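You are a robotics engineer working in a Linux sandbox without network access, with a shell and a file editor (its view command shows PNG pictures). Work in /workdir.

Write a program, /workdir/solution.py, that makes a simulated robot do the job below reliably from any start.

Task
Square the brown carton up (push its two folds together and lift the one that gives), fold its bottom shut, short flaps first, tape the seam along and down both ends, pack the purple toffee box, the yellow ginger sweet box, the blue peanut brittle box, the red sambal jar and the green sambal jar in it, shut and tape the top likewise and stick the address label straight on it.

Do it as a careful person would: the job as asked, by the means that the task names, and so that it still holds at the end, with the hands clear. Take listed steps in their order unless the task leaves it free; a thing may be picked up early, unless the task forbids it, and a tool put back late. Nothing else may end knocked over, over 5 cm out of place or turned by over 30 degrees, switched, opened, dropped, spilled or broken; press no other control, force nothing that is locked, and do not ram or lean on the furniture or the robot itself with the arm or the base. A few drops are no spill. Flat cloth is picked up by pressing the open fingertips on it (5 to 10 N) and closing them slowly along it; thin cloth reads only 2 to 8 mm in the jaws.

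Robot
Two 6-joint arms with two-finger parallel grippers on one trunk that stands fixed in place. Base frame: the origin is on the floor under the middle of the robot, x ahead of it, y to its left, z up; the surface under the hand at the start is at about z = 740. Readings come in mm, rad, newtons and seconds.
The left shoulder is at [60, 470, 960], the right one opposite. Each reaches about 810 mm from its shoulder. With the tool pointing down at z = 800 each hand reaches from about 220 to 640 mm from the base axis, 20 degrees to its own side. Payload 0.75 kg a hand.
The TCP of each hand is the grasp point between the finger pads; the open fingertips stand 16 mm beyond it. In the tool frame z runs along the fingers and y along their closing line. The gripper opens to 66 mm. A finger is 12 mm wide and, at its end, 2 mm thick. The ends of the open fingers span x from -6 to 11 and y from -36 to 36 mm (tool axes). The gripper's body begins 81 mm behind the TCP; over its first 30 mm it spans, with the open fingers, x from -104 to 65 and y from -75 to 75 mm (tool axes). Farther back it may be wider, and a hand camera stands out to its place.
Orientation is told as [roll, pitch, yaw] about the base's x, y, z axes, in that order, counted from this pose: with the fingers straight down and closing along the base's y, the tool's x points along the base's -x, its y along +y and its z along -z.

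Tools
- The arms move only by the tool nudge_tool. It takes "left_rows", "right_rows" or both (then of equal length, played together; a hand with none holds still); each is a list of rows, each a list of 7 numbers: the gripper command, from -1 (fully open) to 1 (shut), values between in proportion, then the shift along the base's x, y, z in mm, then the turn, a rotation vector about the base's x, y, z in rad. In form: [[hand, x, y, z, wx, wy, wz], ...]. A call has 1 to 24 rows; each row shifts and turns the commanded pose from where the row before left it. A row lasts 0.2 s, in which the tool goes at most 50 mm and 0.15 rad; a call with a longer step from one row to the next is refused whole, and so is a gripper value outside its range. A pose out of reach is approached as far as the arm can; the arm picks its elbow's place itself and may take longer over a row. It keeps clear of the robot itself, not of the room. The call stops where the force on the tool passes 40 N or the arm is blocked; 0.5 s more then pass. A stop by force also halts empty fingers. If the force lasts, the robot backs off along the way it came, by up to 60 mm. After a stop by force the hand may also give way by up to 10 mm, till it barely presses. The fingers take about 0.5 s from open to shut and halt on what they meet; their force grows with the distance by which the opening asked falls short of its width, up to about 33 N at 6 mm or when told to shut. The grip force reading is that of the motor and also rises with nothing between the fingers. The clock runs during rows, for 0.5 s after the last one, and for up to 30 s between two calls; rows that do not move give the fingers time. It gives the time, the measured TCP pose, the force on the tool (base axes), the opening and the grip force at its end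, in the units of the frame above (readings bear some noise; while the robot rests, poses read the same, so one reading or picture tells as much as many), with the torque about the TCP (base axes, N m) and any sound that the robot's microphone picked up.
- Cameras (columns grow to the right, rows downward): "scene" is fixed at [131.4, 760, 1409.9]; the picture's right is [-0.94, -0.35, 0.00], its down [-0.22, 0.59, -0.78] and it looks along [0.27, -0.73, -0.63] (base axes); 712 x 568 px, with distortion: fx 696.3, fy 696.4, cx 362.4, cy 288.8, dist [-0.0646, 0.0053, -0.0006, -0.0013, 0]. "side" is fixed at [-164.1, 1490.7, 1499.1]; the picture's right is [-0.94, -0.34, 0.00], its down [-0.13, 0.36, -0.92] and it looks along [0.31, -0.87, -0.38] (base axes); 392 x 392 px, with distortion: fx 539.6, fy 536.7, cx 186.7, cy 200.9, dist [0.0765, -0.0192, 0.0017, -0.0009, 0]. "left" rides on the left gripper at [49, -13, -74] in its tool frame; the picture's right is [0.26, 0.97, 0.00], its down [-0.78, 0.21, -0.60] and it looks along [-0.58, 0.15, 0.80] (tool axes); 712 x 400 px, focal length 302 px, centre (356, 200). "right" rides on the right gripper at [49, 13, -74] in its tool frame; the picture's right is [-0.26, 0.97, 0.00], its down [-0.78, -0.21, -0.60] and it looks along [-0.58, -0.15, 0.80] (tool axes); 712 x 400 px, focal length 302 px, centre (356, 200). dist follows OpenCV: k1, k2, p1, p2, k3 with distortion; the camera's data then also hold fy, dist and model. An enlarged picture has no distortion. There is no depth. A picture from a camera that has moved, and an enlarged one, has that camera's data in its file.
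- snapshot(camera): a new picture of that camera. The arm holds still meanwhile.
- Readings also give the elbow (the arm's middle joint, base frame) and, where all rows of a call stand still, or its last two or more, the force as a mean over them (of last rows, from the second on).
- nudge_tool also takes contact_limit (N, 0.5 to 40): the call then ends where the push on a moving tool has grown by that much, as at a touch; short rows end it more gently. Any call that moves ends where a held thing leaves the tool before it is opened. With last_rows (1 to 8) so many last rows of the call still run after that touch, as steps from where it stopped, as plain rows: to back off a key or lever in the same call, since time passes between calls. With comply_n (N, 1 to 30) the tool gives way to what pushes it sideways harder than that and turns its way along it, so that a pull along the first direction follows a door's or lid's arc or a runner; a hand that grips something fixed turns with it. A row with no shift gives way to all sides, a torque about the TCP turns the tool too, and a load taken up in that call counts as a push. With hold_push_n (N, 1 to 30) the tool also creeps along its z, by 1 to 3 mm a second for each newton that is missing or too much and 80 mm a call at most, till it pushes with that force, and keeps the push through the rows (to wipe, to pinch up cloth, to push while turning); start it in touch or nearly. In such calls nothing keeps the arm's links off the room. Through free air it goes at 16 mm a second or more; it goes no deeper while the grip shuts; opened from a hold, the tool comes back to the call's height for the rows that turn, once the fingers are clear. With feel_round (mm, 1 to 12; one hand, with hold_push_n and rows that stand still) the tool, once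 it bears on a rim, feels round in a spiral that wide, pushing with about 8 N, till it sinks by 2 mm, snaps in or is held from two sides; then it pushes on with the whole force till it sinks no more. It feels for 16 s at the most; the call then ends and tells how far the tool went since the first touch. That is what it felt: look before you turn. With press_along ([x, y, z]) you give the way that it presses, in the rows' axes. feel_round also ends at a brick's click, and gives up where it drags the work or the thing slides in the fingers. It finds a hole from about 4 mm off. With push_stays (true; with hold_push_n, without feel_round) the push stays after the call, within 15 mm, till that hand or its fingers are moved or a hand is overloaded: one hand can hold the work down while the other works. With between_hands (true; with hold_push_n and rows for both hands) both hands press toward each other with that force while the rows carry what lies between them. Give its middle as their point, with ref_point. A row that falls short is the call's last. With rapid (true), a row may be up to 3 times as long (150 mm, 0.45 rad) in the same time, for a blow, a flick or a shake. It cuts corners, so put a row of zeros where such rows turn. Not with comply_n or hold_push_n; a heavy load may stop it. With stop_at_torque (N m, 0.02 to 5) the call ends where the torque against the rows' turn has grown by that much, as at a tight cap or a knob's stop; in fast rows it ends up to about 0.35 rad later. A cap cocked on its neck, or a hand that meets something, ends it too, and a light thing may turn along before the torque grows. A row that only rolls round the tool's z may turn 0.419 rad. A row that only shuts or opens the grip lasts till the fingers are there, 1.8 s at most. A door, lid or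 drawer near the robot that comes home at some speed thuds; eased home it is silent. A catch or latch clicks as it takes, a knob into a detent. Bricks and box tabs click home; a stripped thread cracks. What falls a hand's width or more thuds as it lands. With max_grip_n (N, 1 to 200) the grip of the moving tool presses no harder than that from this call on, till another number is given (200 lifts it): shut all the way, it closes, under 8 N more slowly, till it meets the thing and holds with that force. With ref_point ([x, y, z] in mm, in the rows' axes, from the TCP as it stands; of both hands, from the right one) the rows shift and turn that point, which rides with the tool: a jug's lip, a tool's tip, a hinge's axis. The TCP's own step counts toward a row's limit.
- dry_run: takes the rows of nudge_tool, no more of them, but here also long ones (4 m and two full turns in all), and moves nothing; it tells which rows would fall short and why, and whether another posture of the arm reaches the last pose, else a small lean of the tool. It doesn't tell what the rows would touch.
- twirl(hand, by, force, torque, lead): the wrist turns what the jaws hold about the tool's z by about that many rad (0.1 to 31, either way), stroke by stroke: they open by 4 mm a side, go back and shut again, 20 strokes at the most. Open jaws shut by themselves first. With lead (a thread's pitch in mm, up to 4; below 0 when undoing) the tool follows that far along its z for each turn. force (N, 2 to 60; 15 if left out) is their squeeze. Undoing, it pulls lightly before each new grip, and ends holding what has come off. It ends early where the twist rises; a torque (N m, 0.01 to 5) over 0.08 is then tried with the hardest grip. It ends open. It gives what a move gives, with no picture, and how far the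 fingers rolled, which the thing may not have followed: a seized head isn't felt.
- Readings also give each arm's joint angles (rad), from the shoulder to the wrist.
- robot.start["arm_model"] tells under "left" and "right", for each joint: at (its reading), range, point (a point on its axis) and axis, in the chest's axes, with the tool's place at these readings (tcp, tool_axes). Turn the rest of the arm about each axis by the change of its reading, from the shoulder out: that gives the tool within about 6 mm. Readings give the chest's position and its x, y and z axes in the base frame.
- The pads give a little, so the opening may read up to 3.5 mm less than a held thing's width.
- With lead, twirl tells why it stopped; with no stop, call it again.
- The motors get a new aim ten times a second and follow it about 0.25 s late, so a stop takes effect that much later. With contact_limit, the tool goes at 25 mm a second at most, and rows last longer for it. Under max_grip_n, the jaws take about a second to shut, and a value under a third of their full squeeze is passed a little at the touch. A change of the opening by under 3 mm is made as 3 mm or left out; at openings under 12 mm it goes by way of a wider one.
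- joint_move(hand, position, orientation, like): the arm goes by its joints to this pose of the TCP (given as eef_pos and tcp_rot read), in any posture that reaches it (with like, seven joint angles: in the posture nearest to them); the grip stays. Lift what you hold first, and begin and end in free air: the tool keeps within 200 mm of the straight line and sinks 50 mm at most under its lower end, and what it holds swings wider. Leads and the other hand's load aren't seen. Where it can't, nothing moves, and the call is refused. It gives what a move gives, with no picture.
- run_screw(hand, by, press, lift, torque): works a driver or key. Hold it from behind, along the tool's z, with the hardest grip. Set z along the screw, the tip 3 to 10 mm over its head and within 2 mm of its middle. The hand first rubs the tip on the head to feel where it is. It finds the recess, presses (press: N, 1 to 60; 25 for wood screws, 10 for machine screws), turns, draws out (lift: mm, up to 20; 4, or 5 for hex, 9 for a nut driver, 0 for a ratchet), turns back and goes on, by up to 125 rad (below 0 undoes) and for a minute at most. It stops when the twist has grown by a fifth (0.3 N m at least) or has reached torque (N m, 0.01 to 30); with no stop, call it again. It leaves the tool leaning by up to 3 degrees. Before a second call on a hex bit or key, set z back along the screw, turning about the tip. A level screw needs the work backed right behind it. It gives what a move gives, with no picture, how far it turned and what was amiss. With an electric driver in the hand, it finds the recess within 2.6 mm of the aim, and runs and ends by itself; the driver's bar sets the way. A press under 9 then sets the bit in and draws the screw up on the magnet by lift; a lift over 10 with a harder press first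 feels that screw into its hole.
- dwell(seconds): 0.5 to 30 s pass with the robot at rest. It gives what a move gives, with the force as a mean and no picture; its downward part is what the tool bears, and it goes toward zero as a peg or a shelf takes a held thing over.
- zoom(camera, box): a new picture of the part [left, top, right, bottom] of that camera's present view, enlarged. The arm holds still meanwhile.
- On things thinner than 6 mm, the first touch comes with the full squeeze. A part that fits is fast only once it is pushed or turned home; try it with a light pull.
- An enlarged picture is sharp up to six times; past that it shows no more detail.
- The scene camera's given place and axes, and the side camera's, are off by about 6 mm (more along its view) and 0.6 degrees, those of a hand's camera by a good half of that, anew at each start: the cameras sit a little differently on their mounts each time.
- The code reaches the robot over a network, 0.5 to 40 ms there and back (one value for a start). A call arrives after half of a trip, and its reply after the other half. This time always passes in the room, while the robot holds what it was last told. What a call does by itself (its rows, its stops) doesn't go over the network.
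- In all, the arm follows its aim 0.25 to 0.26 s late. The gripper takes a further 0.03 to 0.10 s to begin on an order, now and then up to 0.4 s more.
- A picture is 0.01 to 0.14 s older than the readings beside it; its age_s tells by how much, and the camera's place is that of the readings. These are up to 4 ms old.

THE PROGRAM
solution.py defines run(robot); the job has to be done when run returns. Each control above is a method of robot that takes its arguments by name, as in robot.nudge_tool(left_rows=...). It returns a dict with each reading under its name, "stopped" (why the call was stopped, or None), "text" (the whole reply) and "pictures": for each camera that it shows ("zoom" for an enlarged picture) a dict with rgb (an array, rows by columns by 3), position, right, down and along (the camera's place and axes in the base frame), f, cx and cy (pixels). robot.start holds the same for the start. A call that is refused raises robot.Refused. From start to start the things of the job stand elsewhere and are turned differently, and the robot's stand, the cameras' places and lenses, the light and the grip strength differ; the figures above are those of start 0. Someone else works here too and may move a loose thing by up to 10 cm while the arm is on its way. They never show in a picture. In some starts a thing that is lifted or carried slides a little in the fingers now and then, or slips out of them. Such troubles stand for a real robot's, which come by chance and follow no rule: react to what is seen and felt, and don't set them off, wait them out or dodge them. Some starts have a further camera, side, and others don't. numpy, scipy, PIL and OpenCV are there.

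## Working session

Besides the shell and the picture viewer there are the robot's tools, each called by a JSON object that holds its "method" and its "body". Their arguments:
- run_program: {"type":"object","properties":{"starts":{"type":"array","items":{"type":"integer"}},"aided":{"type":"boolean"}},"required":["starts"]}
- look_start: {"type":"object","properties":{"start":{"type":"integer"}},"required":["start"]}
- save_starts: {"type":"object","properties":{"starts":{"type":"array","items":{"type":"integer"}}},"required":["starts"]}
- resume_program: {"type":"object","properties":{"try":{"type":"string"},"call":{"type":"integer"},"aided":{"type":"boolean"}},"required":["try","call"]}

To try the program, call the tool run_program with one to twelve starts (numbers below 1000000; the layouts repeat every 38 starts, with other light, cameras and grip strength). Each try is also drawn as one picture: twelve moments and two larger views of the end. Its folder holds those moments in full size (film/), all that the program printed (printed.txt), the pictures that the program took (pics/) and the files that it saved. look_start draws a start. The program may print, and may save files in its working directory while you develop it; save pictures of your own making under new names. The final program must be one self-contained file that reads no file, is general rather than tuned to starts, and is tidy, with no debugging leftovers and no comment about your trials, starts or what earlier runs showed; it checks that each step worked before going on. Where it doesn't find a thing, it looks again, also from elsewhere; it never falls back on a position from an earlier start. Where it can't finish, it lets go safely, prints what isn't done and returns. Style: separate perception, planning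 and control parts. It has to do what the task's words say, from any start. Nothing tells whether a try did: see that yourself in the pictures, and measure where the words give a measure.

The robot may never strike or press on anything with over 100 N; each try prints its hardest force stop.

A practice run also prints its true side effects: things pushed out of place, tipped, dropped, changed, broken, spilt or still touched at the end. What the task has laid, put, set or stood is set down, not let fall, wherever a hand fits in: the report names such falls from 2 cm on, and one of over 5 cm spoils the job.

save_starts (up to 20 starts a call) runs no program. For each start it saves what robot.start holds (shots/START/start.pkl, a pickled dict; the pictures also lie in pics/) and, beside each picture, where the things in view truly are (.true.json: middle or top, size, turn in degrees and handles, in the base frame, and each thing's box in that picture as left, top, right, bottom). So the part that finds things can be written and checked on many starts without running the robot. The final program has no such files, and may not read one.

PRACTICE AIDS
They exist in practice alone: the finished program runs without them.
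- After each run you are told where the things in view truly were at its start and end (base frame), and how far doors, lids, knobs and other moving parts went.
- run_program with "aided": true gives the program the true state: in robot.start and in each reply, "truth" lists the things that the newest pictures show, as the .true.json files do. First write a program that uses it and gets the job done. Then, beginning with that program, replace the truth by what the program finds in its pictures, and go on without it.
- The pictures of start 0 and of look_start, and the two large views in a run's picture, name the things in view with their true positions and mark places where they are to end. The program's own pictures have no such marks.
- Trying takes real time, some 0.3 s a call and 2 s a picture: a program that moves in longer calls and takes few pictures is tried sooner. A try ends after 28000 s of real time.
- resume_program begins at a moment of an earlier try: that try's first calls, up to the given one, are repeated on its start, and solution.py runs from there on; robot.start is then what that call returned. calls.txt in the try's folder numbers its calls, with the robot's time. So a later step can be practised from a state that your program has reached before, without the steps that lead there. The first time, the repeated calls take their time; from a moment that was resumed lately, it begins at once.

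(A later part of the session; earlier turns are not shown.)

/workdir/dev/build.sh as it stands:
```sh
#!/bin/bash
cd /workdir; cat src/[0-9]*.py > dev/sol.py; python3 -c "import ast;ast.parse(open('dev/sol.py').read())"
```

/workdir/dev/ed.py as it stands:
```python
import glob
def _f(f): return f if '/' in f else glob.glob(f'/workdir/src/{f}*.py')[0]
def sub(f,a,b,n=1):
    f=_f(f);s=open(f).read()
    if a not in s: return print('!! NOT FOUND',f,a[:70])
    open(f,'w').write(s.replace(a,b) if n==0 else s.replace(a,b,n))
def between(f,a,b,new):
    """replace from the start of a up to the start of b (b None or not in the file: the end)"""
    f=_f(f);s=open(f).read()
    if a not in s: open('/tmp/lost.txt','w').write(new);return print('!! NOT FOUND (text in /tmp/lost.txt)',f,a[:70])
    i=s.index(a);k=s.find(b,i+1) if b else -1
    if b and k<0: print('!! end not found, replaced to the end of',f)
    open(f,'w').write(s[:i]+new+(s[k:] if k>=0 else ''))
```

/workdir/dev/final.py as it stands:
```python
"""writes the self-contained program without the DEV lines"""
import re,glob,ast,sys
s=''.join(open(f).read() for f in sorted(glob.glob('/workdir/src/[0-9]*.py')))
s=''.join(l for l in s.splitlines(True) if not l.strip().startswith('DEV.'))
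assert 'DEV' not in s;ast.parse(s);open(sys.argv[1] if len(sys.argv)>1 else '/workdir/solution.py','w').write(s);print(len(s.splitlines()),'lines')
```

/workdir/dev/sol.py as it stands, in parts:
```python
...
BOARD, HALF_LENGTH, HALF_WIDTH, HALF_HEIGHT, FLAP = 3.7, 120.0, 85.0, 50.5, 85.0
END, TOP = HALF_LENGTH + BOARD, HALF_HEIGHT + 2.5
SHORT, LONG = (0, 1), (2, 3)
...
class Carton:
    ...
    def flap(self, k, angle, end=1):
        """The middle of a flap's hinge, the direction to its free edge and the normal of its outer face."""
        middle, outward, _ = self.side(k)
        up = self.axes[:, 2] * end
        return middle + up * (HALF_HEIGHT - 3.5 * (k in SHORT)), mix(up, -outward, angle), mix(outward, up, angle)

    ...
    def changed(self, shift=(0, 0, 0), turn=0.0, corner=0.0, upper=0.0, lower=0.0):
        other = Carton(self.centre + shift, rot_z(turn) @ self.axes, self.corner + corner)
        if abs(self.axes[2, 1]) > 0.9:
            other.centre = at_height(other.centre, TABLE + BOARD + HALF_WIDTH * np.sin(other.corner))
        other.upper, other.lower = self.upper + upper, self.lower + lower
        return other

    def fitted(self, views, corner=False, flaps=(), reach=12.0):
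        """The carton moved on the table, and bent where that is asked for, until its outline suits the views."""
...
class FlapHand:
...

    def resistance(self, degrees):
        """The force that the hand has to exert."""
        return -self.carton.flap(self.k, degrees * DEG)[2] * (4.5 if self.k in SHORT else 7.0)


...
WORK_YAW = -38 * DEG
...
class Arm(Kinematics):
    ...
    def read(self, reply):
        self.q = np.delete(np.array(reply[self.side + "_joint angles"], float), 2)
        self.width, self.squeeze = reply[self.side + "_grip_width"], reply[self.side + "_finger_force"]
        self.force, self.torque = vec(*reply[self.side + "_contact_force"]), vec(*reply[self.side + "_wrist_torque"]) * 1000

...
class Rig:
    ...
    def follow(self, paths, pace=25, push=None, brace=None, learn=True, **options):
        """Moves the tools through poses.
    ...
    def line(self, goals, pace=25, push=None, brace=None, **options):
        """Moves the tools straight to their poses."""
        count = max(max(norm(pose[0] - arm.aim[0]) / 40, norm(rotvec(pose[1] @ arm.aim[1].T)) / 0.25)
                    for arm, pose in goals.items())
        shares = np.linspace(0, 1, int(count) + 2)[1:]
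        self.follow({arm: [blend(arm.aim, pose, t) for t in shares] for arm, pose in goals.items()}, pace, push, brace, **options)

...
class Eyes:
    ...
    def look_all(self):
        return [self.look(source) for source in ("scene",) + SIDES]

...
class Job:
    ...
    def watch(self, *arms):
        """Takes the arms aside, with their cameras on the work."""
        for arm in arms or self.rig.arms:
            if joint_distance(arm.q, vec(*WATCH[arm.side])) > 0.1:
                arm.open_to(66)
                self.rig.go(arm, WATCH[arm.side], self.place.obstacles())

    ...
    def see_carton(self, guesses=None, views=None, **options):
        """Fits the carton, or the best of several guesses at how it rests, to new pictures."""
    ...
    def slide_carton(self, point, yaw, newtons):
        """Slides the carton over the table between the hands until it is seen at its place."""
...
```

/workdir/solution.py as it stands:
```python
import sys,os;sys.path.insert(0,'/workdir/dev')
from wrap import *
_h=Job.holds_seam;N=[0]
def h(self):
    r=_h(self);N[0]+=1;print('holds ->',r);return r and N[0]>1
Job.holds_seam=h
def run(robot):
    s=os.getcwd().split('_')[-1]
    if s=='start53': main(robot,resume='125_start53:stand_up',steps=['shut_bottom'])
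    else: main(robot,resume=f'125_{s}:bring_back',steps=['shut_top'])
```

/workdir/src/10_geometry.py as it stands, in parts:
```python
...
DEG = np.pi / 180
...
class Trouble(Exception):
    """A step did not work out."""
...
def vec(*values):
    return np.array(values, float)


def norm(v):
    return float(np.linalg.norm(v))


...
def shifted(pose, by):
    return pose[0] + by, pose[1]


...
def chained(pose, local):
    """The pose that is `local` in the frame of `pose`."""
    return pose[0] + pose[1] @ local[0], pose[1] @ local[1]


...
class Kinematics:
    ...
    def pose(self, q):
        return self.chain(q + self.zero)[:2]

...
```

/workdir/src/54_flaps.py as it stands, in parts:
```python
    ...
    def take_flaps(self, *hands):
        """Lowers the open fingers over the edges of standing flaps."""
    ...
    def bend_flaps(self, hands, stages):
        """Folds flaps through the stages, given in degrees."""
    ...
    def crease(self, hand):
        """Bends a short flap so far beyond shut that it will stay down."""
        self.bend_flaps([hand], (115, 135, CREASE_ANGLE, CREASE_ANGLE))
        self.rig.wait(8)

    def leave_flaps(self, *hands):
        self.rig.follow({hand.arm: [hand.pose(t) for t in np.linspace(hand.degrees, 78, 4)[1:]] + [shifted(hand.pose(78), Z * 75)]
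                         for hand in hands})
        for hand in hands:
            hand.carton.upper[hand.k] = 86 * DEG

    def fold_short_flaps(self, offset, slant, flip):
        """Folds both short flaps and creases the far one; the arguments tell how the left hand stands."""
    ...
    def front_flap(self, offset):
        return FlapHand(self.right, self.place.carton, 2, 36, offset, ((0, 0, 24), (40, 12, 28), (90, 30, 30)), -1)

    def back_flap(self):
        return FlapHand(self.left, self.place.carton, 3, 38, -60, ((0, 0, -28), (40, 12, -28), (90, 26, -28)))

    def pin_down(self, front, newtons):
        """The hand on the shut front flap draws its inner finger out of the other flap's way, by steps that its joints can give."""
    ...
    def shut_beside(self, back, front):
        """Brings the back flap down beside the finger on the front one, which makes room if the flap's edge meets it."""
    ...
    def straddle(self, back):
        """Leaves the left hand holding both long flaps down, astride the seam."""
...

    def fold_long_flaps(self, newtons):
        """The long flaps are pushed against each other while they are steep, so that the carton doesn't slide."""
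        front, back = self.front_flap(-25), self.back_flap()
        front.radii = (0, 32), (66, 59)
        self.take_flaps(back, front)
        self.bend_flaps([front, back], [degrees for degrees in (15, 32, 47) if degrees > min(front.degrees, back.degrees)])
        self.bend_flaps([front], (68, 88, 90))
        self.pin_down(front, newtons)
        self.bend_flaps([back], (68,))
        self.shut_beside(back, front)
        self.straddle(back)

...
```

View /workdir/dev/v.png

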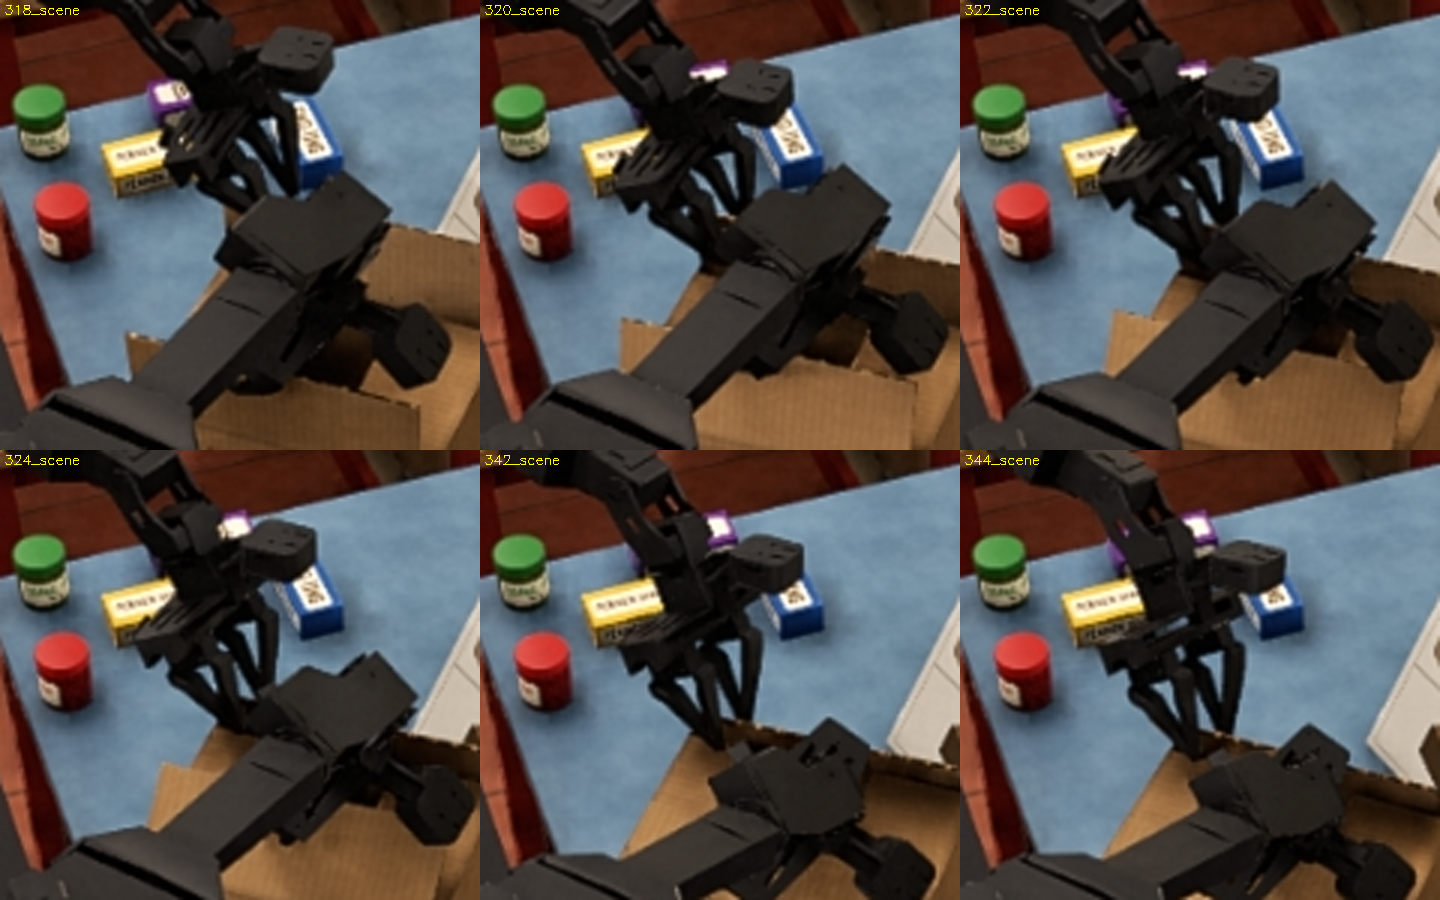

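```bash
cd /workdir/dev && cat > /tmp/e.py <<'EOF'
from ed import *
sub('32','''    def resistance(self, degrees):
''','''    def catch_up(self, carton):
        """Goes on from where the fingertip is on the carton as it has been seen anew."""
        hinge, up, outward = carton.flap(self.k, 0.0)
        tip = chained(self.arm.now, (vec(2.5, self.flip * self.gap / 2, 16), np.eye(3)))[0] - hinge
        self.carton, self.degrees = carton, (np.arctan2(-tip @ outward, tip @ up) + BOARD / norm(tip)) / DEG

    def beyond(self, *stages):
        """Those of the stages that are still to come."""
        return [degrees for degrees in stages if degrees > self.degrees + 5]

    def resistance(self, degrees):
''')
between('54','    def fold_long_flaps(self, newtons):',None,'''    def shut_back_flap(self, back, front):
        self.bend_flaps([back], back.beyond(15, 35, 55, 70))
        self.shut_beside(back, front)
        self.straddle(back)

    def take_back_flap(self, **options):
        self.see_carton(**options)
        back = self.back_flap()
        self.take_flaps(back)
        return back

    def holds_seam(self):
        """Tells whether the left hand is seen and felt to bear on the seam."""
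        carton = self.place.carton.fitted(self.eyes.look_all())
        _, across, up = (self.left.where - carton.centre) @ carton.axes
        DEV.say('seam held', carton.score, across, up, self.left.force[2])
        return carton.score > 0 and abs(across) < 20 and up < TOP + 16 and self.left.force[2] > 4

    def make_sure_shut(self, newtons):
        """If the carton has slid away from under the hand, it is put back in place and the long flaps are folded again."""
        for attempt in range(3):
            if self.holds_seam():
                return
            if attempt == 2:
                raise Trouble("the long flaps do not stay shut")
            self.rig.line({arm: shifted(arm.now, Z * 100) for arm in self.rig.arms}, 15)
            self.watch()
            ajar = self.place.carton.changed(upper=vec(0, 0, -40, -55) * DEG)
            self.see_carton([ajar.changed(turn=turn * DEG) for turn in (0, 30, -30)], flaps=LONG, reach=30)
            self.slide_carton(self.work, WORK_YAW, newtons)
            self.see_carton(flaps=LONG)
            front = self.front_flap(-25)
            self.take_flaps(front)
            self.bend_flaps([front], front.beyond(35, 55, 72, 88, 90))
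            self.pin_down(front, newtons)
            self.shut_back_flap(self.take_back_flap(flaps=[3]), front)

    def shut_bottom(self):
        """Both short flaps are creased to stay down. The long ones are pushed against each other while they are steep."""
        near, far = self.fold_short_flaps(-9, 1, -1)
        self.bend_flaps([far], (95,))
        self.crease(near)
        self.leave_flaps(near, far)
        self.see_carton()
        front, back = self.front_flap(-25), self.back_flap()
        front.radii = (0, 32), (66, 59)
        self.take_flaps(back, front)
        self.bend_flaps([front, back], (15, 32, 47))
        self.bend_flaps([front], (68, 88, 90))
        self.pin_down(front, 11)
        back.carton.upper[back.k] = 35 * DEG
        back.catch_up(self.see_carton())
        DEV.say('catch', back.degrees)
        self.shut_back_flap(back, front)
        self.make_sure_shut(11)

    def shut_top(self):
        """The goods leave no room to crease the near flap, so it is held until a long flap lies on it.

        The finger slides down that flap as it pushes, which keeps the carton from sliding away.
        """
        rig, left = self.rig, self.left
        near, far = self.fold_short_flaps(22, 0.4, 1)
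        self.leave_flaps(far)
        self.bend_flaps([near], (96,))
        front = self.front_flap(0)
        front.radii = (-5, 35, 55, 90), (71, 58, 58, 66)
        self.take_flaps(front)
        self.bend_flaps([front], (15, 35, 55, 72, 88, 90))
        self.pin_down(front, 16)
        rig.follow({left: [near.pose(92), shifted(near.pose(90), Z * 30), shifted(near.pose(90), Z * 100)]})
        near.carton.upper[0] = np.pi / 2
        self.shut_back_flap(self.take_back_flap(), front)
        self.make_sure_shut(15)
''')
EOF
PYTHONPATH=.:$PYTHONPATH python3 /tmp/e.py; cd ..; bash dev/build.sh; tail -5 src/54_flaps.py; grep -n "def chained" -A4 src/10_geometry.py
```

```text
        self.pin_down(front, 16)
        rig.follow({left: [near.pose(92), shifted(near.pose(90), Z * 30), shifted(near.pose(90), Z * 100)]})
        near.carton.upper[0] = np.pi / 2
        self.shut_back_flap(self.take_back_flap(), front)
        self.make_sure_shut(15)
126:def chained(pose, local):
127-    """The pose that is `local` in the frame of `pose`."""
128-    return pose[0] + pose[1] @ local[0], pose[1] @ local[1]
129-
130-
```

{"method": "resume_program", "body": {"try": "125_start53", "call": 242, "aided": true}}

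```text
start 53: the program ran to its end; ended at 490 s after 164 calls; force stops 0; side effects: paket back bottom is still touched; paket front bottom is still touched; picture: runs/129_start53/film.png
truly, at the start (base frame, mm): brown carton middle [392.0, -96.0, 742.0], turned -87.0 degrees; purple toffee box middle [438.0, 149.0, 756.0], turned -31.0 degrees; brown carton inside top [348.0, -98.0, 828.0], turned -87.0 degrees; yellow ginger sweet box middle [385.0, 343.0, 755.0], turned 85.0 degrees; blue peanut brittle box middle [613.0, 264.0, 757.0], turned -148.0 degrees; red sambal jar middle [255.0, 226.0, 770.0], turned 176.0 degrees; green sambal jar middle [289.0, 107.0, 770.0], turned 88.0 degrees; address label middle [713.0, -378.0, 815.0], turned -56.0 degrees; brown carton left bottom flap middle [301.0, -65.0, 749.0], turned to 0.0 degrees (shut 90.0, open 0.0); brown carton front bottom flap middle [299.0, -101.0, 742.0], turned to 0.0 degrees (shut 90.0, open 0.0); brown carton left wall middle [391.0, -61.0, 749.0], turned to 2.0 degrees (shut 90.0, open 0.0); brown carton left top flap middle [480.0, -56.0, 749.0], turned to 0.0 degrees (shut 90.0, open 0.0); brown carton back bottom flap middle [308.0, -270.0, 752.0], turned to 0.0 degrees (shut 90.0, open 0.0); brown carton front top flap middle [486.0, -90.0, 742.0], turned to 0.0 degrees (shut 90.0, open 0.0); brown carton back wall middle [402.0, -265.0, 752.0], turned to 178.0 degrees (shut 90.0, open 0.0); brown carton right bottom flap middle [314.0, -305.0, 745.0], turned to -0.0 degrees (shut 90.0, open 0.0)
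truly, at the end (base frame, mm): brown carton middle [350.0, -162.0, 876.0], turned -38.0 degrees; purple toffee box middle [456.0, 477.0, 756.0], turned 0.0 degrees; brown carton inside top [403.0, -94.0, 921.0], turned -38.0 degrees; yellow ginger sweet box middle [379.0, 402.0, 755.0], turned 0.0 degrees; blue peanut brittle box middle [531.0, 371.0, 757.0], turned -90.0 degrees; red sambal jar middle [274.0, 329.0, 770.0], turned -115.0 degrees; green sambal jar middle [289.0, 477.0, 770.0], turned 17.0 degrees; address label middle [713.0, -378.0, 815.0], turned -56.0 degrees; brown carton left bottom flap middle [342.0, -47.0, 923.0], turned to 90.0 degrees (shut 90.0, open 0.0); brown carton back bottom flap middle [433.0, -62.0, 927.0], turned to 90.3 degrees (shut 90.0, open 0.0); brown carton front bottom flap middle [377.0, -128.0, 927.0], turned to 90.3 degrees (shut 90.0, open 0.0); brown carton left wall middle [309.0, -20.0, 876.0], turned to 88.7 degrees (shut 90.0, open 0.0); brown carton back wall middle [460.0, -28.0, 876.0], turned to 91.3 degrees (shut 90.0, open 0.0); brown carton right bottom flap middle [467.0, -143.0, 923.0], turned to 90.0 degrees (shut 90.0, open 0.0); brown carton right wall middle [501.0, -170.0, 877.0], turned to 88.7 degrees (shut 90.0, open 0.0); brown carton front top flap middle [352.0, -160.0, 783.0], turned to 3.5 degrees (shut 90.0, open 0.0)
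truly, parts that move: brown carton left bottom flap turns from 90 (shut) to 0 (open) degrees: 0 at the start, 0 to 145.7 on the way, 90 at the end; brown carton front bottom flap turns from 90 (shut) to 0 (open) degrees: 0 at the start, -2.3 to 90.3 on the way, 90.3 at the end; brown carton left wall turns from 90 (shut) to 0 (open) degrees: 2 at the start, 2 to 89.6 on the way, 88.7 at the end; brown carton left top flap turns from 90 (shut) to 0 (open) degrees: 0 at the start, 0 to 0 on the way, 0 at the end; brown carton back bottom flap turns from 90 (shut) to 0 (open) degrees: 0 at the start, -2.3 to 90.3 on the way, 90.3 at the end; brown carton front top flap turns from 90 (shut) to 0 (open) degrees: 0 at the start, -0.3 to 11.4 on the way, 3.5 at the end; brown carton back wall turns from 90 (shut) to 0 (open) degrees: 178 at the start, 90.4 to 178 on the way, 91.3 at the end; brown carton right bottom flap turns from 90 (shut) to 0 (open) degrees: -0 at the start, -0 to 147.6 on the way, 90 at the end
```

```bash
cd /workdir && tail -n +15 runs/129_start53/log.txt | cut -c1-150
```

```text
   M[392 -68 876] yaw-41 cor90 up[86 86  0  0] lo[0 0 0 0] sh0.99 | T[336, -137, 876] -39/90 w88,88 B 88 89 -1 -2 T 0~ 0 -0~ 2~
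  take L[-60  85 116]m[ 0 -2 -2]F[1 0 1] R[-24 -83 116]m[-1 -1 -2]F[1 0 0] T[336, -137, 876] -39/90 w88,88 B 88 89 -1 -2 T 0~ 0~ -0 2~
  15 L[-65  44 111]m[4 9 5]F[-5  8 -1] R[-24 -55 114]m[-1  0  0]F[ 3 -7  2] T[334, -140, 876] -39/90 w88,88 B 88 89 17 13 T 0~ 0~ -0 2~
  32 L[-61  36 110]m[-1 -2  1]F[-1  6  5] R[-23 -38 105]m[-1 -1 -1]F[ 1 -4  5] T[333, -143, 876] -39/90 w88,88 B 89 89 38 18 T 0~ 0~ 2 2~
  47 L[-60  27 106]m[-2 -6 -4]F[0 6 6] R[-23 -28  93]m[0 1 4]F[ 1 -2  4] T[331, -146, 876] -39/90 w88,88 B 89 89 54 27 T 0~ 0~ 4 2~
  68 L[-59  27 105]m[-2 -6 -3]F[1 6 7] R[-22 -17  78]m[0 3 3]F[ 1 -1  4] T[331, -145, 876] -39/90 w88,88 B 89 89 73 28 T 0~ 0~ 4 2~
  88 L[-59  27 105]m[-3 -6 -3]F[0 5 6] R[-23 -11  61]m[2 1 2]F[1 0 6] T[331, -145, 876] -39/90 w88,88 B 90 90 90 28 T 0~ 0~ 4 2~
  90 L[-59  27 105]m[-3 -6 -3]F[1 5 7] R[-23 -10  61]m[2 0 0]F[0 1 4] T[331, -146, 876] -39/90 w88,88 B 90 90 90 28 T 0~ 0~ 4 2~
  pin L[-61  23 102]m[-1 -2  0]F[1 2 4] R[-23 -23  55]m[-1  1  1]F[1 0 7] T[325, -155, 876] -38/90 w88,88 B 90 90 90 22 T 0~ 0~ 8 2~
  pin L[-61  23 102]m[-1 -2  0]F[1 4 4] R[-23 -23  55]m[-1  1  1]F[0 0 9] T[325, -155, 876] -38/90 w88,88 B 90 90 90 22 T 0~ 0~ 9 2~
  pin L[-61  22 102]m[-1 -1  0]F[0 2 4] R[-23 -24  55]m[-1  1  1]F[ 1 -2 10] T[325, -155, 876] -38/90 w88,88 B 90 90 90 22 T 0~ 0~ 9 2~
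   M[386 -87 876] yaw-34 cor90 up[86 86 90 35] lo[0 0 0 0] sh0.98 | T[325, -155, 876] -38/90 w88~,88 B 90 90 90 21 T 0 0~ 9 2~
   catch 22.9
  35 L[-60  38 104]m[-1 -6  5]F[0 8 2] R[-30  -2  55]m[-2  2  0]F[ 0 -4 12] T[324, -156, 875] -38/90 w88~,88 B 90 90 90 30 T 0 0~ 10 2~
  55 L[-61  17  94]m[-1 -3  2]F[1 5 3] R[-30  -2  55]m[-2  2  0]F[-1 -4 12] T[324, -156, 875] -38/90 w88~,88 B 90 90 90 53 T 0 0~ 10 2~
  70 L[-62   7  82]m[-1 -1  0]F[1 4 5] R[-30  -2  55]m[-2  2  0]F[ 0 -4 12] T[324, -156, 875] -38/90 w88~,88 B 90 90 90 69 T 0 0~ 10 2~
  beside L[-62   4  72]m[-2 -2 -9]F[-5  5 14] R[-30  -2  55]m[-2  3  1]F[-1 -4 10] T[324, -156, 875] -38/90 w88~,88 B 90 90 90 79 T 0 0~ 10 2~
   M[380 -91 876] yaw-39 cor90 up[86 86 90 70] lo[0 0 0 0] sh0.98 | T[323, -158, 875] -38/90 w88~,88 B 90 90 90 82 T 0 0~ 11 2~
  beside L[-63   0  64]m[ 0  1 -1]F[-2  2  3] R[-29  -3  55]m[-2 -1  1]F[-1  4  4] T[323, -158, 875] -38/90 w88~,88 B 90 90 90 87 T 0 0~ 11 2~
  89 L[-63   0  62]m[-1  2  0]F[0 0 5] R[-29  -4  54]m[-1 -1  1]F[-1  4  4] T[322, -158, 875] -38/90 w88~,88 B 90 90 90 88 T 0 0~ 11 2~
  90 L[-63   0  60]m[0 1 1]F[2 0 5] R[-29  -4  55]m[-2 -1  1]F[0 3 5] T[323, -158, 875] -38/90 w88~,88 B 90 90 90 90 T 0 0~ 11 2~
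  both L[-62  -1  53]m[2 1 1]F[-1  2  6] R[-28  -4  55]m[-2 -1  1]F[0 4 4] T[322, -158, 875] -38/90 w88~,89 B 90 90 90 90 T 0 0~ 10 2~
  end L[-62  -1  53]m[2 1 2]F[-1  2 14] R[ 20 -52 150]m[-1 -2 -4]F[1 3 0] T[322, -158, 875] -38/90 w88~,89 B 90 90 90 90 T 0~ 0 10 2~
   seam held 167290.6 0.58 52.54 13.8
holds -> True
   M[379 -87 876] yaw-40 cor90 up[90 90 54 43] lo[0 0 0 0] sh0.97 | T[323, -156, 876] -38/90 w89~,89 B 88 89 53 53 T 0~ 0 2 2~
  err [-2 -3  2] rot [0 0 0] L [-14  91 -16] [-82  91 -16] R [-45 -87 -17] F [ 7  7 -1] [ -8 -10   1]
  err [-3 -5  2] rot [1 0 0] L [-12  91 -12] [-80  92 -13] R [-45 -87 -16] F [ 2 11  0] [-8 -9  0]
  err [-2 -5  3] rot [1 0 0] L [-13  91 -13] [-81  91 -13] R [-45 -87 -16] F [ 2 11  0] [ -8 -10  -1]
   M[406 -92 876] yaw-39 cor90 up[90 90 54 43] lo[0 0 0 0] sh0.97 | T[350, -162, 876] -38/90 w89,89 B 88 89 53 53 T 0~ 0 1 -0~
   M[406 -93 876] yaw-39 cor90 up[90 90 53 43] lo[0 0 0 0] sh0.98 | T[350, -162, 876] -38/90 w89,89 B 88 89 53 53 T 0~ 0 1 -0~
  take L[-307  351  189]m[0 4 1]F[1 1 1] R[-23 -28 103]m[0 2 3]F[0 3 1] T[350, -162, 876] -38/90 w89,89 B 88 89 53 53 T 0 0~ 1 -0~
  55 L[-307  351  189]m[0 4 1]F[2 0 0] R[-22 -16  93]m[-1  1  3]F[1 2 2] T[350, -161, 876] -38/90 w89,89 B 88 89 56 53 T 0 0~ 1 -0~
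  72 L[-307  351  189]m[0 4 1]F[1 0 0] R[-22  -8  75]m[0 2 5]F[0 1 2] T[351, -161, 876] -38/90 w89,89 B 89 89 75 53 T 0~ 0~ 1 0
  88 L[-307  351  190]m[1 4 0]F[2 0 0] R[-21  -4  62]m[0 1 1]F[2 2 4] T[352, -159, 876] -38/90 w89,89 B 90 90 88 53 T 0~ 0~ -0 2
  90 L[-307  352  190]m[1 3 0]F[1 0 1] R[-20  -4  61]m[-1  1  0]F[2 2 4] T[352, -159, 876] -38/90 w89,89 B 90 90 90 53 T 0~ 0~ -0 2
  pin L[-307  352  189]m[1 3 1]F[0 1 0] R[-22 -15  55]m[-2  0  0]F[1 3 6] T[351, -162, 876] -38/90 w89,89 B 90 90 90 53 T 0 0~ 3 1~
  pin L[-307  352  189]m[1 3 1]F[0 1 0] R[-22 -15  55]m[-2  0  1]F[0 2 7] T[351, -162, 876] -38/90 w89,89 B 90 90 90 53 T 0 0~ 3 1~
  pin L[-307  352  189]m[1 3 1]F[1 1 0] R[-22 -16  56]m[-2  0  0]F[ 0 -1 10] T[350, -162, 876] -38/90 w89,89 B 90 90 90 53 T 0 0~ 3 1~
   M[407 -93 876] yaw-39 cor90 up[90 90 90 54] lo[0 0 0 0] sh0.99 | T[350, -162, 876] -38/90 w89,89 B 90 90 90 53 T 0 0~ 3 1~
  take L[-62  29 104]m[ 1 -3  2]F[ 4 -1  1] R[-22 -16  55]m[-3  0  0]F[ 1 -1  9] T[350, -162, 876] -38/90 w89,89 B 90 90 90 53 T 0 0~ 3 1~
  55 L[-69   3  88]m[ 6 11  8]F[1 2 2] R[-22 -16  55]m[-3  0  0]F[ 0 -1 10] T[350, -162, 876] -38/90 w89,89 B 90 90 90 64 T 0 0~ 3 1~
  70 L[-65   6  80]m[2 0 2]F[-1  0  2] R[-22 -16  56]m[-3  0  0]F[ 0 -1  9] T[350, -162, 876] -38/90 w89,89 B 90 90 90 70 T 0 0~ 3 1~
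  beside L[-63   7  64]m[ 0 -5 -1]F[ 0 -1  5] R[-22 -16  56]m[-3  0  0]F[ 0 -1  9] T[350, -162, 876] -38/90 w89,89 B 90 90 90 87 T 0 0~ 3 1~
  89 L[-63   7  62]m[ 0 -5  0]F[ 0 -1  5] R[-23 -15  56]m[-2  0  0]F[ 0 -1  8] T[351, -162, 876] -38/90 w89,89 B 90 90 90 89 T 0 0~ 3 1~
  90 L[-62   6  61]m[-2 -5  0]F[-2  1  6] R[-23 -16  56]m[-2  0  0]F[-1 -1 10] T[351, -162, 876] -38/90 w89,89 B 90 90 90 90 T 0 0~ 3 1~
  both L[-58   3  53]m[-2 -3  1]F[-4  2  6] R[-23 -16  55]m[-2  0  1]F[ 1 -1  9] T[351, -162, 876] -38/90 w89,89 B 90 90 90 90 T 0 0~ 3 1~
  end L[-58   3  54]m[-2 -3  0]F[ 4 -1 12] R[ 24 -63 151]m[ 1 -2 -5]F[ 0  1 -2] T[350, -162, 876] -38/90 w89,89 B 90 90 90 90 T 0 0~ 3~ -0
   seam held 159908.1 7.01 54.37 11.9
holds -> True
== shut_bottom call 406 sim 490 real 243 T[350, -162, 876] -38/90 w89,89 B 90 90 90 90 T 0~ 0~ 4 -0~
```

```bash
cd /workdir && python3 dev/final.py && wc -l solution.py && grep -n "DEV\|open(\|pickle\|#" solution.py | grep -v "====" | head -30; cat > dev/unused.py <<'EOF'
import ast,builtins,re,collections
src=open('/workdir/solution.py').read();t=ast.parse(src)
words=collections.Counter(re.findall(r'[A-Za-z_]\w*',src))
defs=[n.name for n in ast.walk(t) if isinstance(n,(ast.FunctionDef,ast.ClassDef))]
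top=[x.id for n in t.body if isinstance(n,ast.Assign) for g in n.targets for x in ast.walk(g) if isinstance(x,ast.Name)]
print('unused',[d for d in defs+top if words[d]<2 and not d.startswith('__')])
stored={n.id for n in ast.walk(t) if isinstance(n,ast.Name) and isinstance(n.ctx,ast.Store)}|set(defs)|{a.arg for n in ast.walk(t) if isinstance(n,ast.arguments) for a in n.args+n.kwonlyargs+[x for x in (n.vararg,n.kwarg) if x]}|{(a.asname or a.name).split('.')[0] for n in ast.walk(t) if isinstance(n,(ast.Import,ast.ImportFrom)) for a in n.names}|{n.name for n in ast.walk(t) if isinstance(n,ast.ExceptHandler)}
print('undefined',{n.id for n in ast.walk(t) if isinstance(n,ast.Name) and n.id not in stored and not hasattr(builtins,n.id)})
for f in ast.walk(t):
    if isinstance(f,ast.FunctionDef):
        st={n.id for n in ast.walk(f) if isinstance(n,ast.Name) and isinstance(n.ctx,ast.Store)};ld={n.id for n in ast.walk(f) if isinstance(n,ast.Name) and isinstance(n.ctx,ast.Load)}
        ar={a.arg for a in f.args.args}-{'self'}
        u=(st|ar)-ld-{'_'}
        if u: print(f.name,u)
attrs=collections.Counter(n.attr for n in ast.walk(t) if isinstance(n,ast.Attribute) and isinstance(n.ctx,ast.Load))
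print('attr never read',{n.attr for n in ast.walk(t) if isinstance(n,ast.Attribute) and isinstance(n.ctx,ast.Store) and not attrs[n.attr]})
print('longest',max(map(len,src.split('\n'))))
EOF
python3 dev/unused.py; cp solution.py dev/cand2.py
```

```text
2792 lines
2792 solution.py
18:# Geometry and kinematics
211:# Perception
936:# Planning
1431:# Control
1823:# The job
unused []
undefined set()
attr never read {'weights'}
longest 148
```

```bash
cd /workdir && grep -n "weights" solution.py | head; sed -n 1,30p solution.py; cat dev/final.py
```

```text
409:def liking(**weights):
411:    return np.array([{"dark": 0, **weights}.get(name, -1) for name in COLOURS], np.float32)
417:    def __init__(self, views, weights):
418:        self.views, self.weights = views, weights
419:        self.maps = [weights[view.colours] for view in views]
423:        for view, weights in zip(self.views, self.maps):
426:                total += cv2.mean(weights[window], mask)[0] * cv2.countNonZero(mask)
431:        seen = np.concatenate([weights[window][mask > 0] for weights, (window, mask)
468:        self.layers = [(np.array(solids), weights) for solids, weights in layers]
506:        layers = [(Evidence(views, weights), solids) for solids, weights in self.layers]
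"""Set up a carton, pack it, tape it and label it with two arms.

The file has five parts: geometry and kinematics, perception, planning, control and the job itself.
Lengths are in mm, angles in rad and forces in N. A pose is a pair (position, rotation matrix).
"""
import contextlib
import functools
import itertools
import re

import cv2
import numpy as np
from scipy.optimize import minimize
from scipy.spatial import cKDTree
from scipy.spatial.transform import Rotation

# ======================================================================================================
# Geometry and kinematics
# ======================================================================================================

DEG = np.pi / 180
X, Y, Z = np.eye(3)
TABLE = 740.0
SIDES = ("left", "right")


class Trouble(Exception):
    """A step did not work out."""


"""writes the self-contained program without the DEV lines"""
import re,glob,ast,sys
s=''.join(open(f).read() for f in sorted(glob.glob('/workdir/src/[0-9]*.py')))
s=''.join(l for l in s.splitlines(True) if not l.strip().startswith('DEV.'))
assert 'DEV' not in s;ast.parse(s);open(sys.argv[1] if len(sys.argv)>1 else '/workdir/solution.py','w').write(s);print(len(s.splitlines()),'lines')
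```

```bash
cd /workdir/dev && cat > /tmp/e.py <<'EOF'
from ed import *
sub('20','self.views, self.weights = views, weights','self.views = views')
EOF
PYTHONPATH=.:$PYTHONPATH python3 /tmp/e.py; cd ..; grep -n "\.weights" dev/*.py | grep -v "sol.py\|cand\|fallback" | head -3; python3 dev/final.py; cp solution.py dev/cand2.py
```

```text
!! NOT FOUND /workdir/src/20_perception.py self.views, self.weights = views, weights
2792 lines
```

{"method": "run_program", "body": {"starts": [76,77,78,79,80,81,82,83,84,85,86,87]}}

```text
start 76: the program ran to its end; ended at 1187 s after 700 calls; force stops 0; side effects: none; picture: runs/130_start76/film.png
truly, at the start (base frame, mm): brown carton middle [365.0, -15.0, 742.0], turned -90.0 degrees; purple toffee box middle [563.0, 90.0, 756.0], turned 173.0 degrees; brown carton inside top [320.0, -15.0, 828.0], turned -90.0 degrees; yellow ginger sweet box middle [570.0, 3.0, 755.0], turned 31.0 degrees; blue peanut brittle box middle [345.0, 196.0, 757.0], turned -42.0 degrees; red sambal jar middle [239.0, 319.0, 770.0], turned 177.0 degrees; green sambal jar middle [368.0, 352.0, 770.0], turned 102.0 degrees; address label middle [585.0, -350.0, 815.0], turned -90.0 degrees; brown carton back bottom flap middle [271.0, -185.0, 752.0], turned to 0.0 degrees (shut 90.0, open 0.0); brown carton front bottom flap middle [271.0, -15.0, 742.0], turned to 0.0 degrees (shut 90.0, open 0.0); brown carton left bottom flap middle [275.0, 20.0, 749.0], turned to 0.0 degrees (shut 90.0, open 0.0); brown carton back wall middle [365.0, -185.0, 752.0], turned to 178.0 degrees (shut 90.0, open 0.0); brown carton right bottom flap middle [275.0, -220.0, 745.0], turned to -0.0 degrees (shut 90.0, open 0.0); brown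 carton left wall middle [365.0, 20.0, 749.0], turned to 2.0 degrees (shut 90.0, open 0.0); brown carton right wall middle [365.0, -220.0, 745.0], turned to 2.0 degrees (shut 90.0, open 0.0); brown carton back top flap middle [459.0, -185.0, 752.0], turned to 0.0 degrees (shut 90.0, open 0.0)
truly, at the end (base frame, mm): brown carton middle [354.0, -163.0, 792.0], turned 143.0 degrees; purple toffee box middle [425.0, -58.0, 763.0], turned 145.0 degrees; brown carton inside top [406.0, -93.0, 748.0], turned 143.0 degrees; yellow ginger sweet box middle [418.0, -44.0, 794.0], turned 144.0 degrees; blue peanut brittle box middle [376.0, -128.0, 765.0], turned -38.0 degrees; red sambal jar middle [364.0, 4.0, 777.0], turned 138.0 degrees; green sambal jar middle [312.0, -75.0, 777.0], turned 99.0 degrees; address label middle [382.0, -123.0, 845.0], turned 53.0 degrees; red tape gun middle [392.0, -473.0, 769.0], turned 3.0 degrees; brown carton front top flap middle [379.0, -128.0, 843.0], turned to 90.3 degrees (shut 90.0, open 0.0); brown carton left top flap middle [465.0, -140.0, 839.0], turned to 90.0 degrees (shut 90.0, open 0.0); label feeder middle [611.0, -350.0, 777.0], turned -90.0 degrees; brown carton left wall middle [501.0, -165.0, 792.0], turned to 87.9 degrees (shut 90.0, open 0.0); brown carton back top flap middle [427.0, -55.0, 843.0], turned to 90.2 degrees (shut 90.0, open 0.0); brown carton right top flap middle [341.0, -43.0, 839.0], turned to 90.0 degrees (shut 90.0, open 0.0); brown carton front bottom flap middle [379.0, -128.0, 742.0], turned to 90.0 degrees (shut 90.0, open 0.0)
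truly, parts that move: brown carton back bottom flap turns from 90 (shut) to 0 (open) degrees: 0 at the start, -2.5 to 90.3 on the way, 90 at the end; brown carton front bottom flap turns from 90 (shut) to 0 (open) degrees: 0 at the start, -1.6 to 90.3 on the way, 90 at the end; brown carton left bottom flap turns from 90 (shut) to 0 (open) degrees: 0 at the start, 0 to 150.6 on the way, 89.7 at the end; brown carton back wall turns from 90 (shut) to 0 (open) degrees: 178 at the start, 45 to 178 on the way, 92.1 at the end; brown carton right bottom flap turns from 90 (shut) to 0 (open) degrees: -0 at the start, -0 to 143.2 on the way, 89.7 at the end; brown carton left wall turns from 90 (shut) to 0 (open) degrees: 2 at the start, 2 to 135 on the way, 87.9 at the end; brown carton right wall turns from 90 (shut) to 0 (open) degrees: 2 at the start, 2 to 135 on the way, 87.9 at the end; brown carton back top flap turns from 90 (shut) to 0 (open) degrees: 0 at the start, -3.9 to 90.3 on the way, 90.2 at the end
The carton is packed, taped and labelled.

start 77: the program ran to its end; ended at 1063 s after 682 calls; force stops 0; side effects: none; picture: runs/130_start77/film.png
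truly, at the start (base frame, mm): brown carton middle [455.0, -107.0, 742.0], turned -71.0 degrees; purple toffee box middle [378.0, 418.0, 756.0], turned 86.0 degrees; brown carton inside top [413.0, -122.0, 828.0], turned -71.0 degrees; yellow ginger sweet box middle [556.0, 281.0, 755.0], turned -16.0 degrees; blue peanut brittle box middle [307.0, 74.0, 757.0], turned -8.0 degrees; red sambal jar middle [443.0, 134.0, 770.0], turned -176.0 degrees; green sambal jar middle [291.0, 351.0, 770.0], turned -108.0 degrees; address label middle [737.0, -315.0, 815.0], turned -116.0 degrees; brown carton left bottom flap middle [359.0, -104.0, 749.0], turned to 0.0 degrees (shut 90.0, open 0.0); brown carton front bottom flap middle [367.0, -139.0, 742.0], turned to 0.0 degrees (shut 90.0, open 0.0); brown carton left wall middle [443.0, -74.0, 749.0], turned to 2.0 degrees (shut 90.0, open 0.0); brown carton back bottom flap middle [423.0, -299.0, 752.0], turned to 0.0 degrees (shut 90.0, open 0.0); brown carton left top flap middle [528.0, -44.0, 749.0], turned to 0.0 degrees (shut 90.0, open 0.0); brown carton front top flap middle [544.0, -76.0, 742.0], turned to 0.0 degrees (shut 90.0, open 0.0); brown carton back wall middle [512.0, -268.0, 752.0], turned to 178.0 degrees (shut 90.0, open 0.0); brown carton back top flap middle [600.0, -236.0, 752.0], turned to 0.0 degrees (shut 90.0, open 0.0)
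truly, at the end (base frame, mm): brown carton middle [346.0, -164.0, 792.0], turned 143.0 degrees; purple toffee box middle [415.0, -63.0, 763.0], turned 145.0 degrees; brown carton inside top [398.0, -95.0, 748.0], turned 143.0 degrees; yellow ginger sweet box middle [409.0, -50.0, 794.0], turned -36.0 degrees; blue peanut brittle box middle [368.0, -130.0, 765.0], turned -35.0 degrees; red sambal jar middle [362.0, 2.0, 777.0], turned -65.0 degrees; green sambal jar middle [303.0, -75.0, 777.0], turned -113.0 degrees; address label middle [375.0, -123.0, 845.0], turned 52.0 degrees; red tape gun middle [482.0, -504.0, 769.0], turned 3.0 degrees; brown carton front top flap middle [372.0, -130.0, 843.0], turned to 90.3 degrees (shut 90.0, open 0.0); brown carton left top flap middle [459.0, -142.0, 839.0], turned to 90.0 degrees (shut 90.0, open 0.0); brown carton left wall middle [494.0, -167.0, 792.0], turned to 88.5 degrees (shut 90.0, open 0.0); brown carton back top flap middle [421.0, -58.0, 843.0], turned to 90.2 degrees (shut 90.0, open 0.0); brown carton front bottom flap middle [372.0, -130.0, 742.0], turned to 90.0 degrees (shut 90.0, open 0.0); brown carton right top flap middle [335.0, -45.0, 839.0], turned to 90.0 degrees (shut 90.0, open 0.0); brown carton left bottom flap middle [459.0, -142.0, 745.0], turned to 89.7 degrees (shut 90.0, open 0.0)
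truly, parts that move: brown carton left bottom flap turns from 90 (shut) to 0 (open) degrees: 0 at the start, 0 to 148.5 on the way, 89.7 at the end; brown carton front bottom flap turns from 90 (shut) to 0 (open) degrees: 0 at the start, -0.9 to 90.3 on the way, 90 at the end; brown carton left wall turns from 90 (shut) to 0 (open) degrees: 2 at the start, 2 to 135 on the way, 88.5 at the end; brown carton back bottom flap turns from 90 (shut) to 0 (open) degrees: 0 at the start, -1.9 to 90.3 on the way, 90 at the end; brown carton left top flap turns from 90 (shut) to 0 (open) degrees: 0 at the start, 0 to 147 on the way, 90 at the end; brown carton front top flap turns from 90 (shut) to 0 (open) degrees: 0 at the start, -0.9 to 90.3 on the way, 90.3 at the end; brown carton back wall turns from 90 (shut) to 0 (open) degrees: 178 at the start, 45 to 178 on the way, 91.5 at the end; brown carton back top flap turns from 90 (shut) to 0 (open) degrees: 0 at the start, -2.8 to 90.3 on the way, 90.2 at the end
The carton is packed, taped and labelled.

start 78: the program ran to its end; ended at 1066 s after 635 calls; force stops 0; side effects: none; picture: runs/130_start78/film.png
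truly, at the start (base frame, mm): brown carton middle [337.0, -20.0, 742.0], turned -61.0 degrees; purple toffee box middle [322.0, 398.0, 756.0], turned -110.0 degrees; brown carton inside top [298.0, -42.0, 828.0], turned -61.0 degrees; yellow ginger sweet box middle [569.0, 267.0, 755.0], turned -171.0 degrees; blue peanut brittle box middle [552.0, -2.0, 757.0], turned -112.0 degrees; red sambal jar middle [426.0, 192.0, 770.0], turned 108.0 degrees; green sambal jar middle [231.0, 329.0, 770.0], turned 174.0 degrees; address label middle [631.0, -363.0, 815.0], turned -82.0 degrees; brown carton back wall middle [420.0, -169.0, 752.0], turned to 178.0 degrees (shut 90.0, open 0.0); brown carton back bottom flap middle [338.0, -214.0, 752.0], turned to 0.0 degrees (shut 90.0, open 0.0); brown carton front bottom flap middle [255.0, -66.0, 742.0], turned to 0.0 degrees (shut 90.0, open 0.0); brown carton left wall middle [320.0, 10.0, 749.0], turned to 2.0 degrees (shut 90.0, open 0.0); brown carton left bottom flap middle [241.0, -34.0, 749.0], turned to 0.0 degrees (shut 90.0, open 0.0); brown carton right wall middle [437.0, -200.0, 745.0], turned to 2.0 degrees (shut 90.0, open 0.0); brown carton right bottom flap middle [358.0, -243.0, 745.0], turned to -0.0 degrees (shut 90.0, open 0.0); brown carton back top flap middle [502.0, -123.0, 752.0], turned to 0.0 degrees (shut 90.0, open 0.0)
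truly, at the end (base frame, mm): brown carton middle [352.0, -161.0, 792.0], turned 143.0 degrees; purple toffee box middle [424.0, -58.0, 763.0], turned -35.0 degrees; brown carton inside top [404.0, -91.0, 748.0], turned 143.0 degrees; yellow ginger sweet box middle [415.0, -42.0, 794.0], turned -36.0 degrees; blue peanut brittle box middle [377.0, -126.0, 765.0], turned 145.0 degrees; red sambal jar middle [362.0, 6.0, 777.0], turned 99.0 degrees; green sambal jar middle [304.0, -78.0, 777.0], turned -170.0 degrees; address label middle [379.0, -124.0, 845.0], turned 53.0 degrees; red tape gun middle [394.0, -499.0, 769.0], turned 17.0 degrees; brown carton front top flap middle [378.0, -126.0, 843.0], turned to 90.3 degrees (shut 90.0, open 0.0); brown carton left top flap middle [464.0, -138.0, 838.0], turned to 91.0 degrees (shut 90.0, open 0.0); brown carton left wall middle [499.0, -163.0, 792.0], turned to 88.0 degrees (shut 90.0, open 0.0); label feeder middle [657.0, -359.0, 777.0], turned -82.0 degrees; brown carton back top flap middle [426.0, -53.0, 843.0], turned to 90.2 degrees (shut 90.0, open 0.0); brown carton front bottom flap middle [378.0, -126.0, 742.0], turned to 90.0 degrees (shut 90.0, open 0.0); brown carton right top flap middle [340.0, -41.0, 839.0], turned to 90.0 degrees (shut 90.0, open 0.0)
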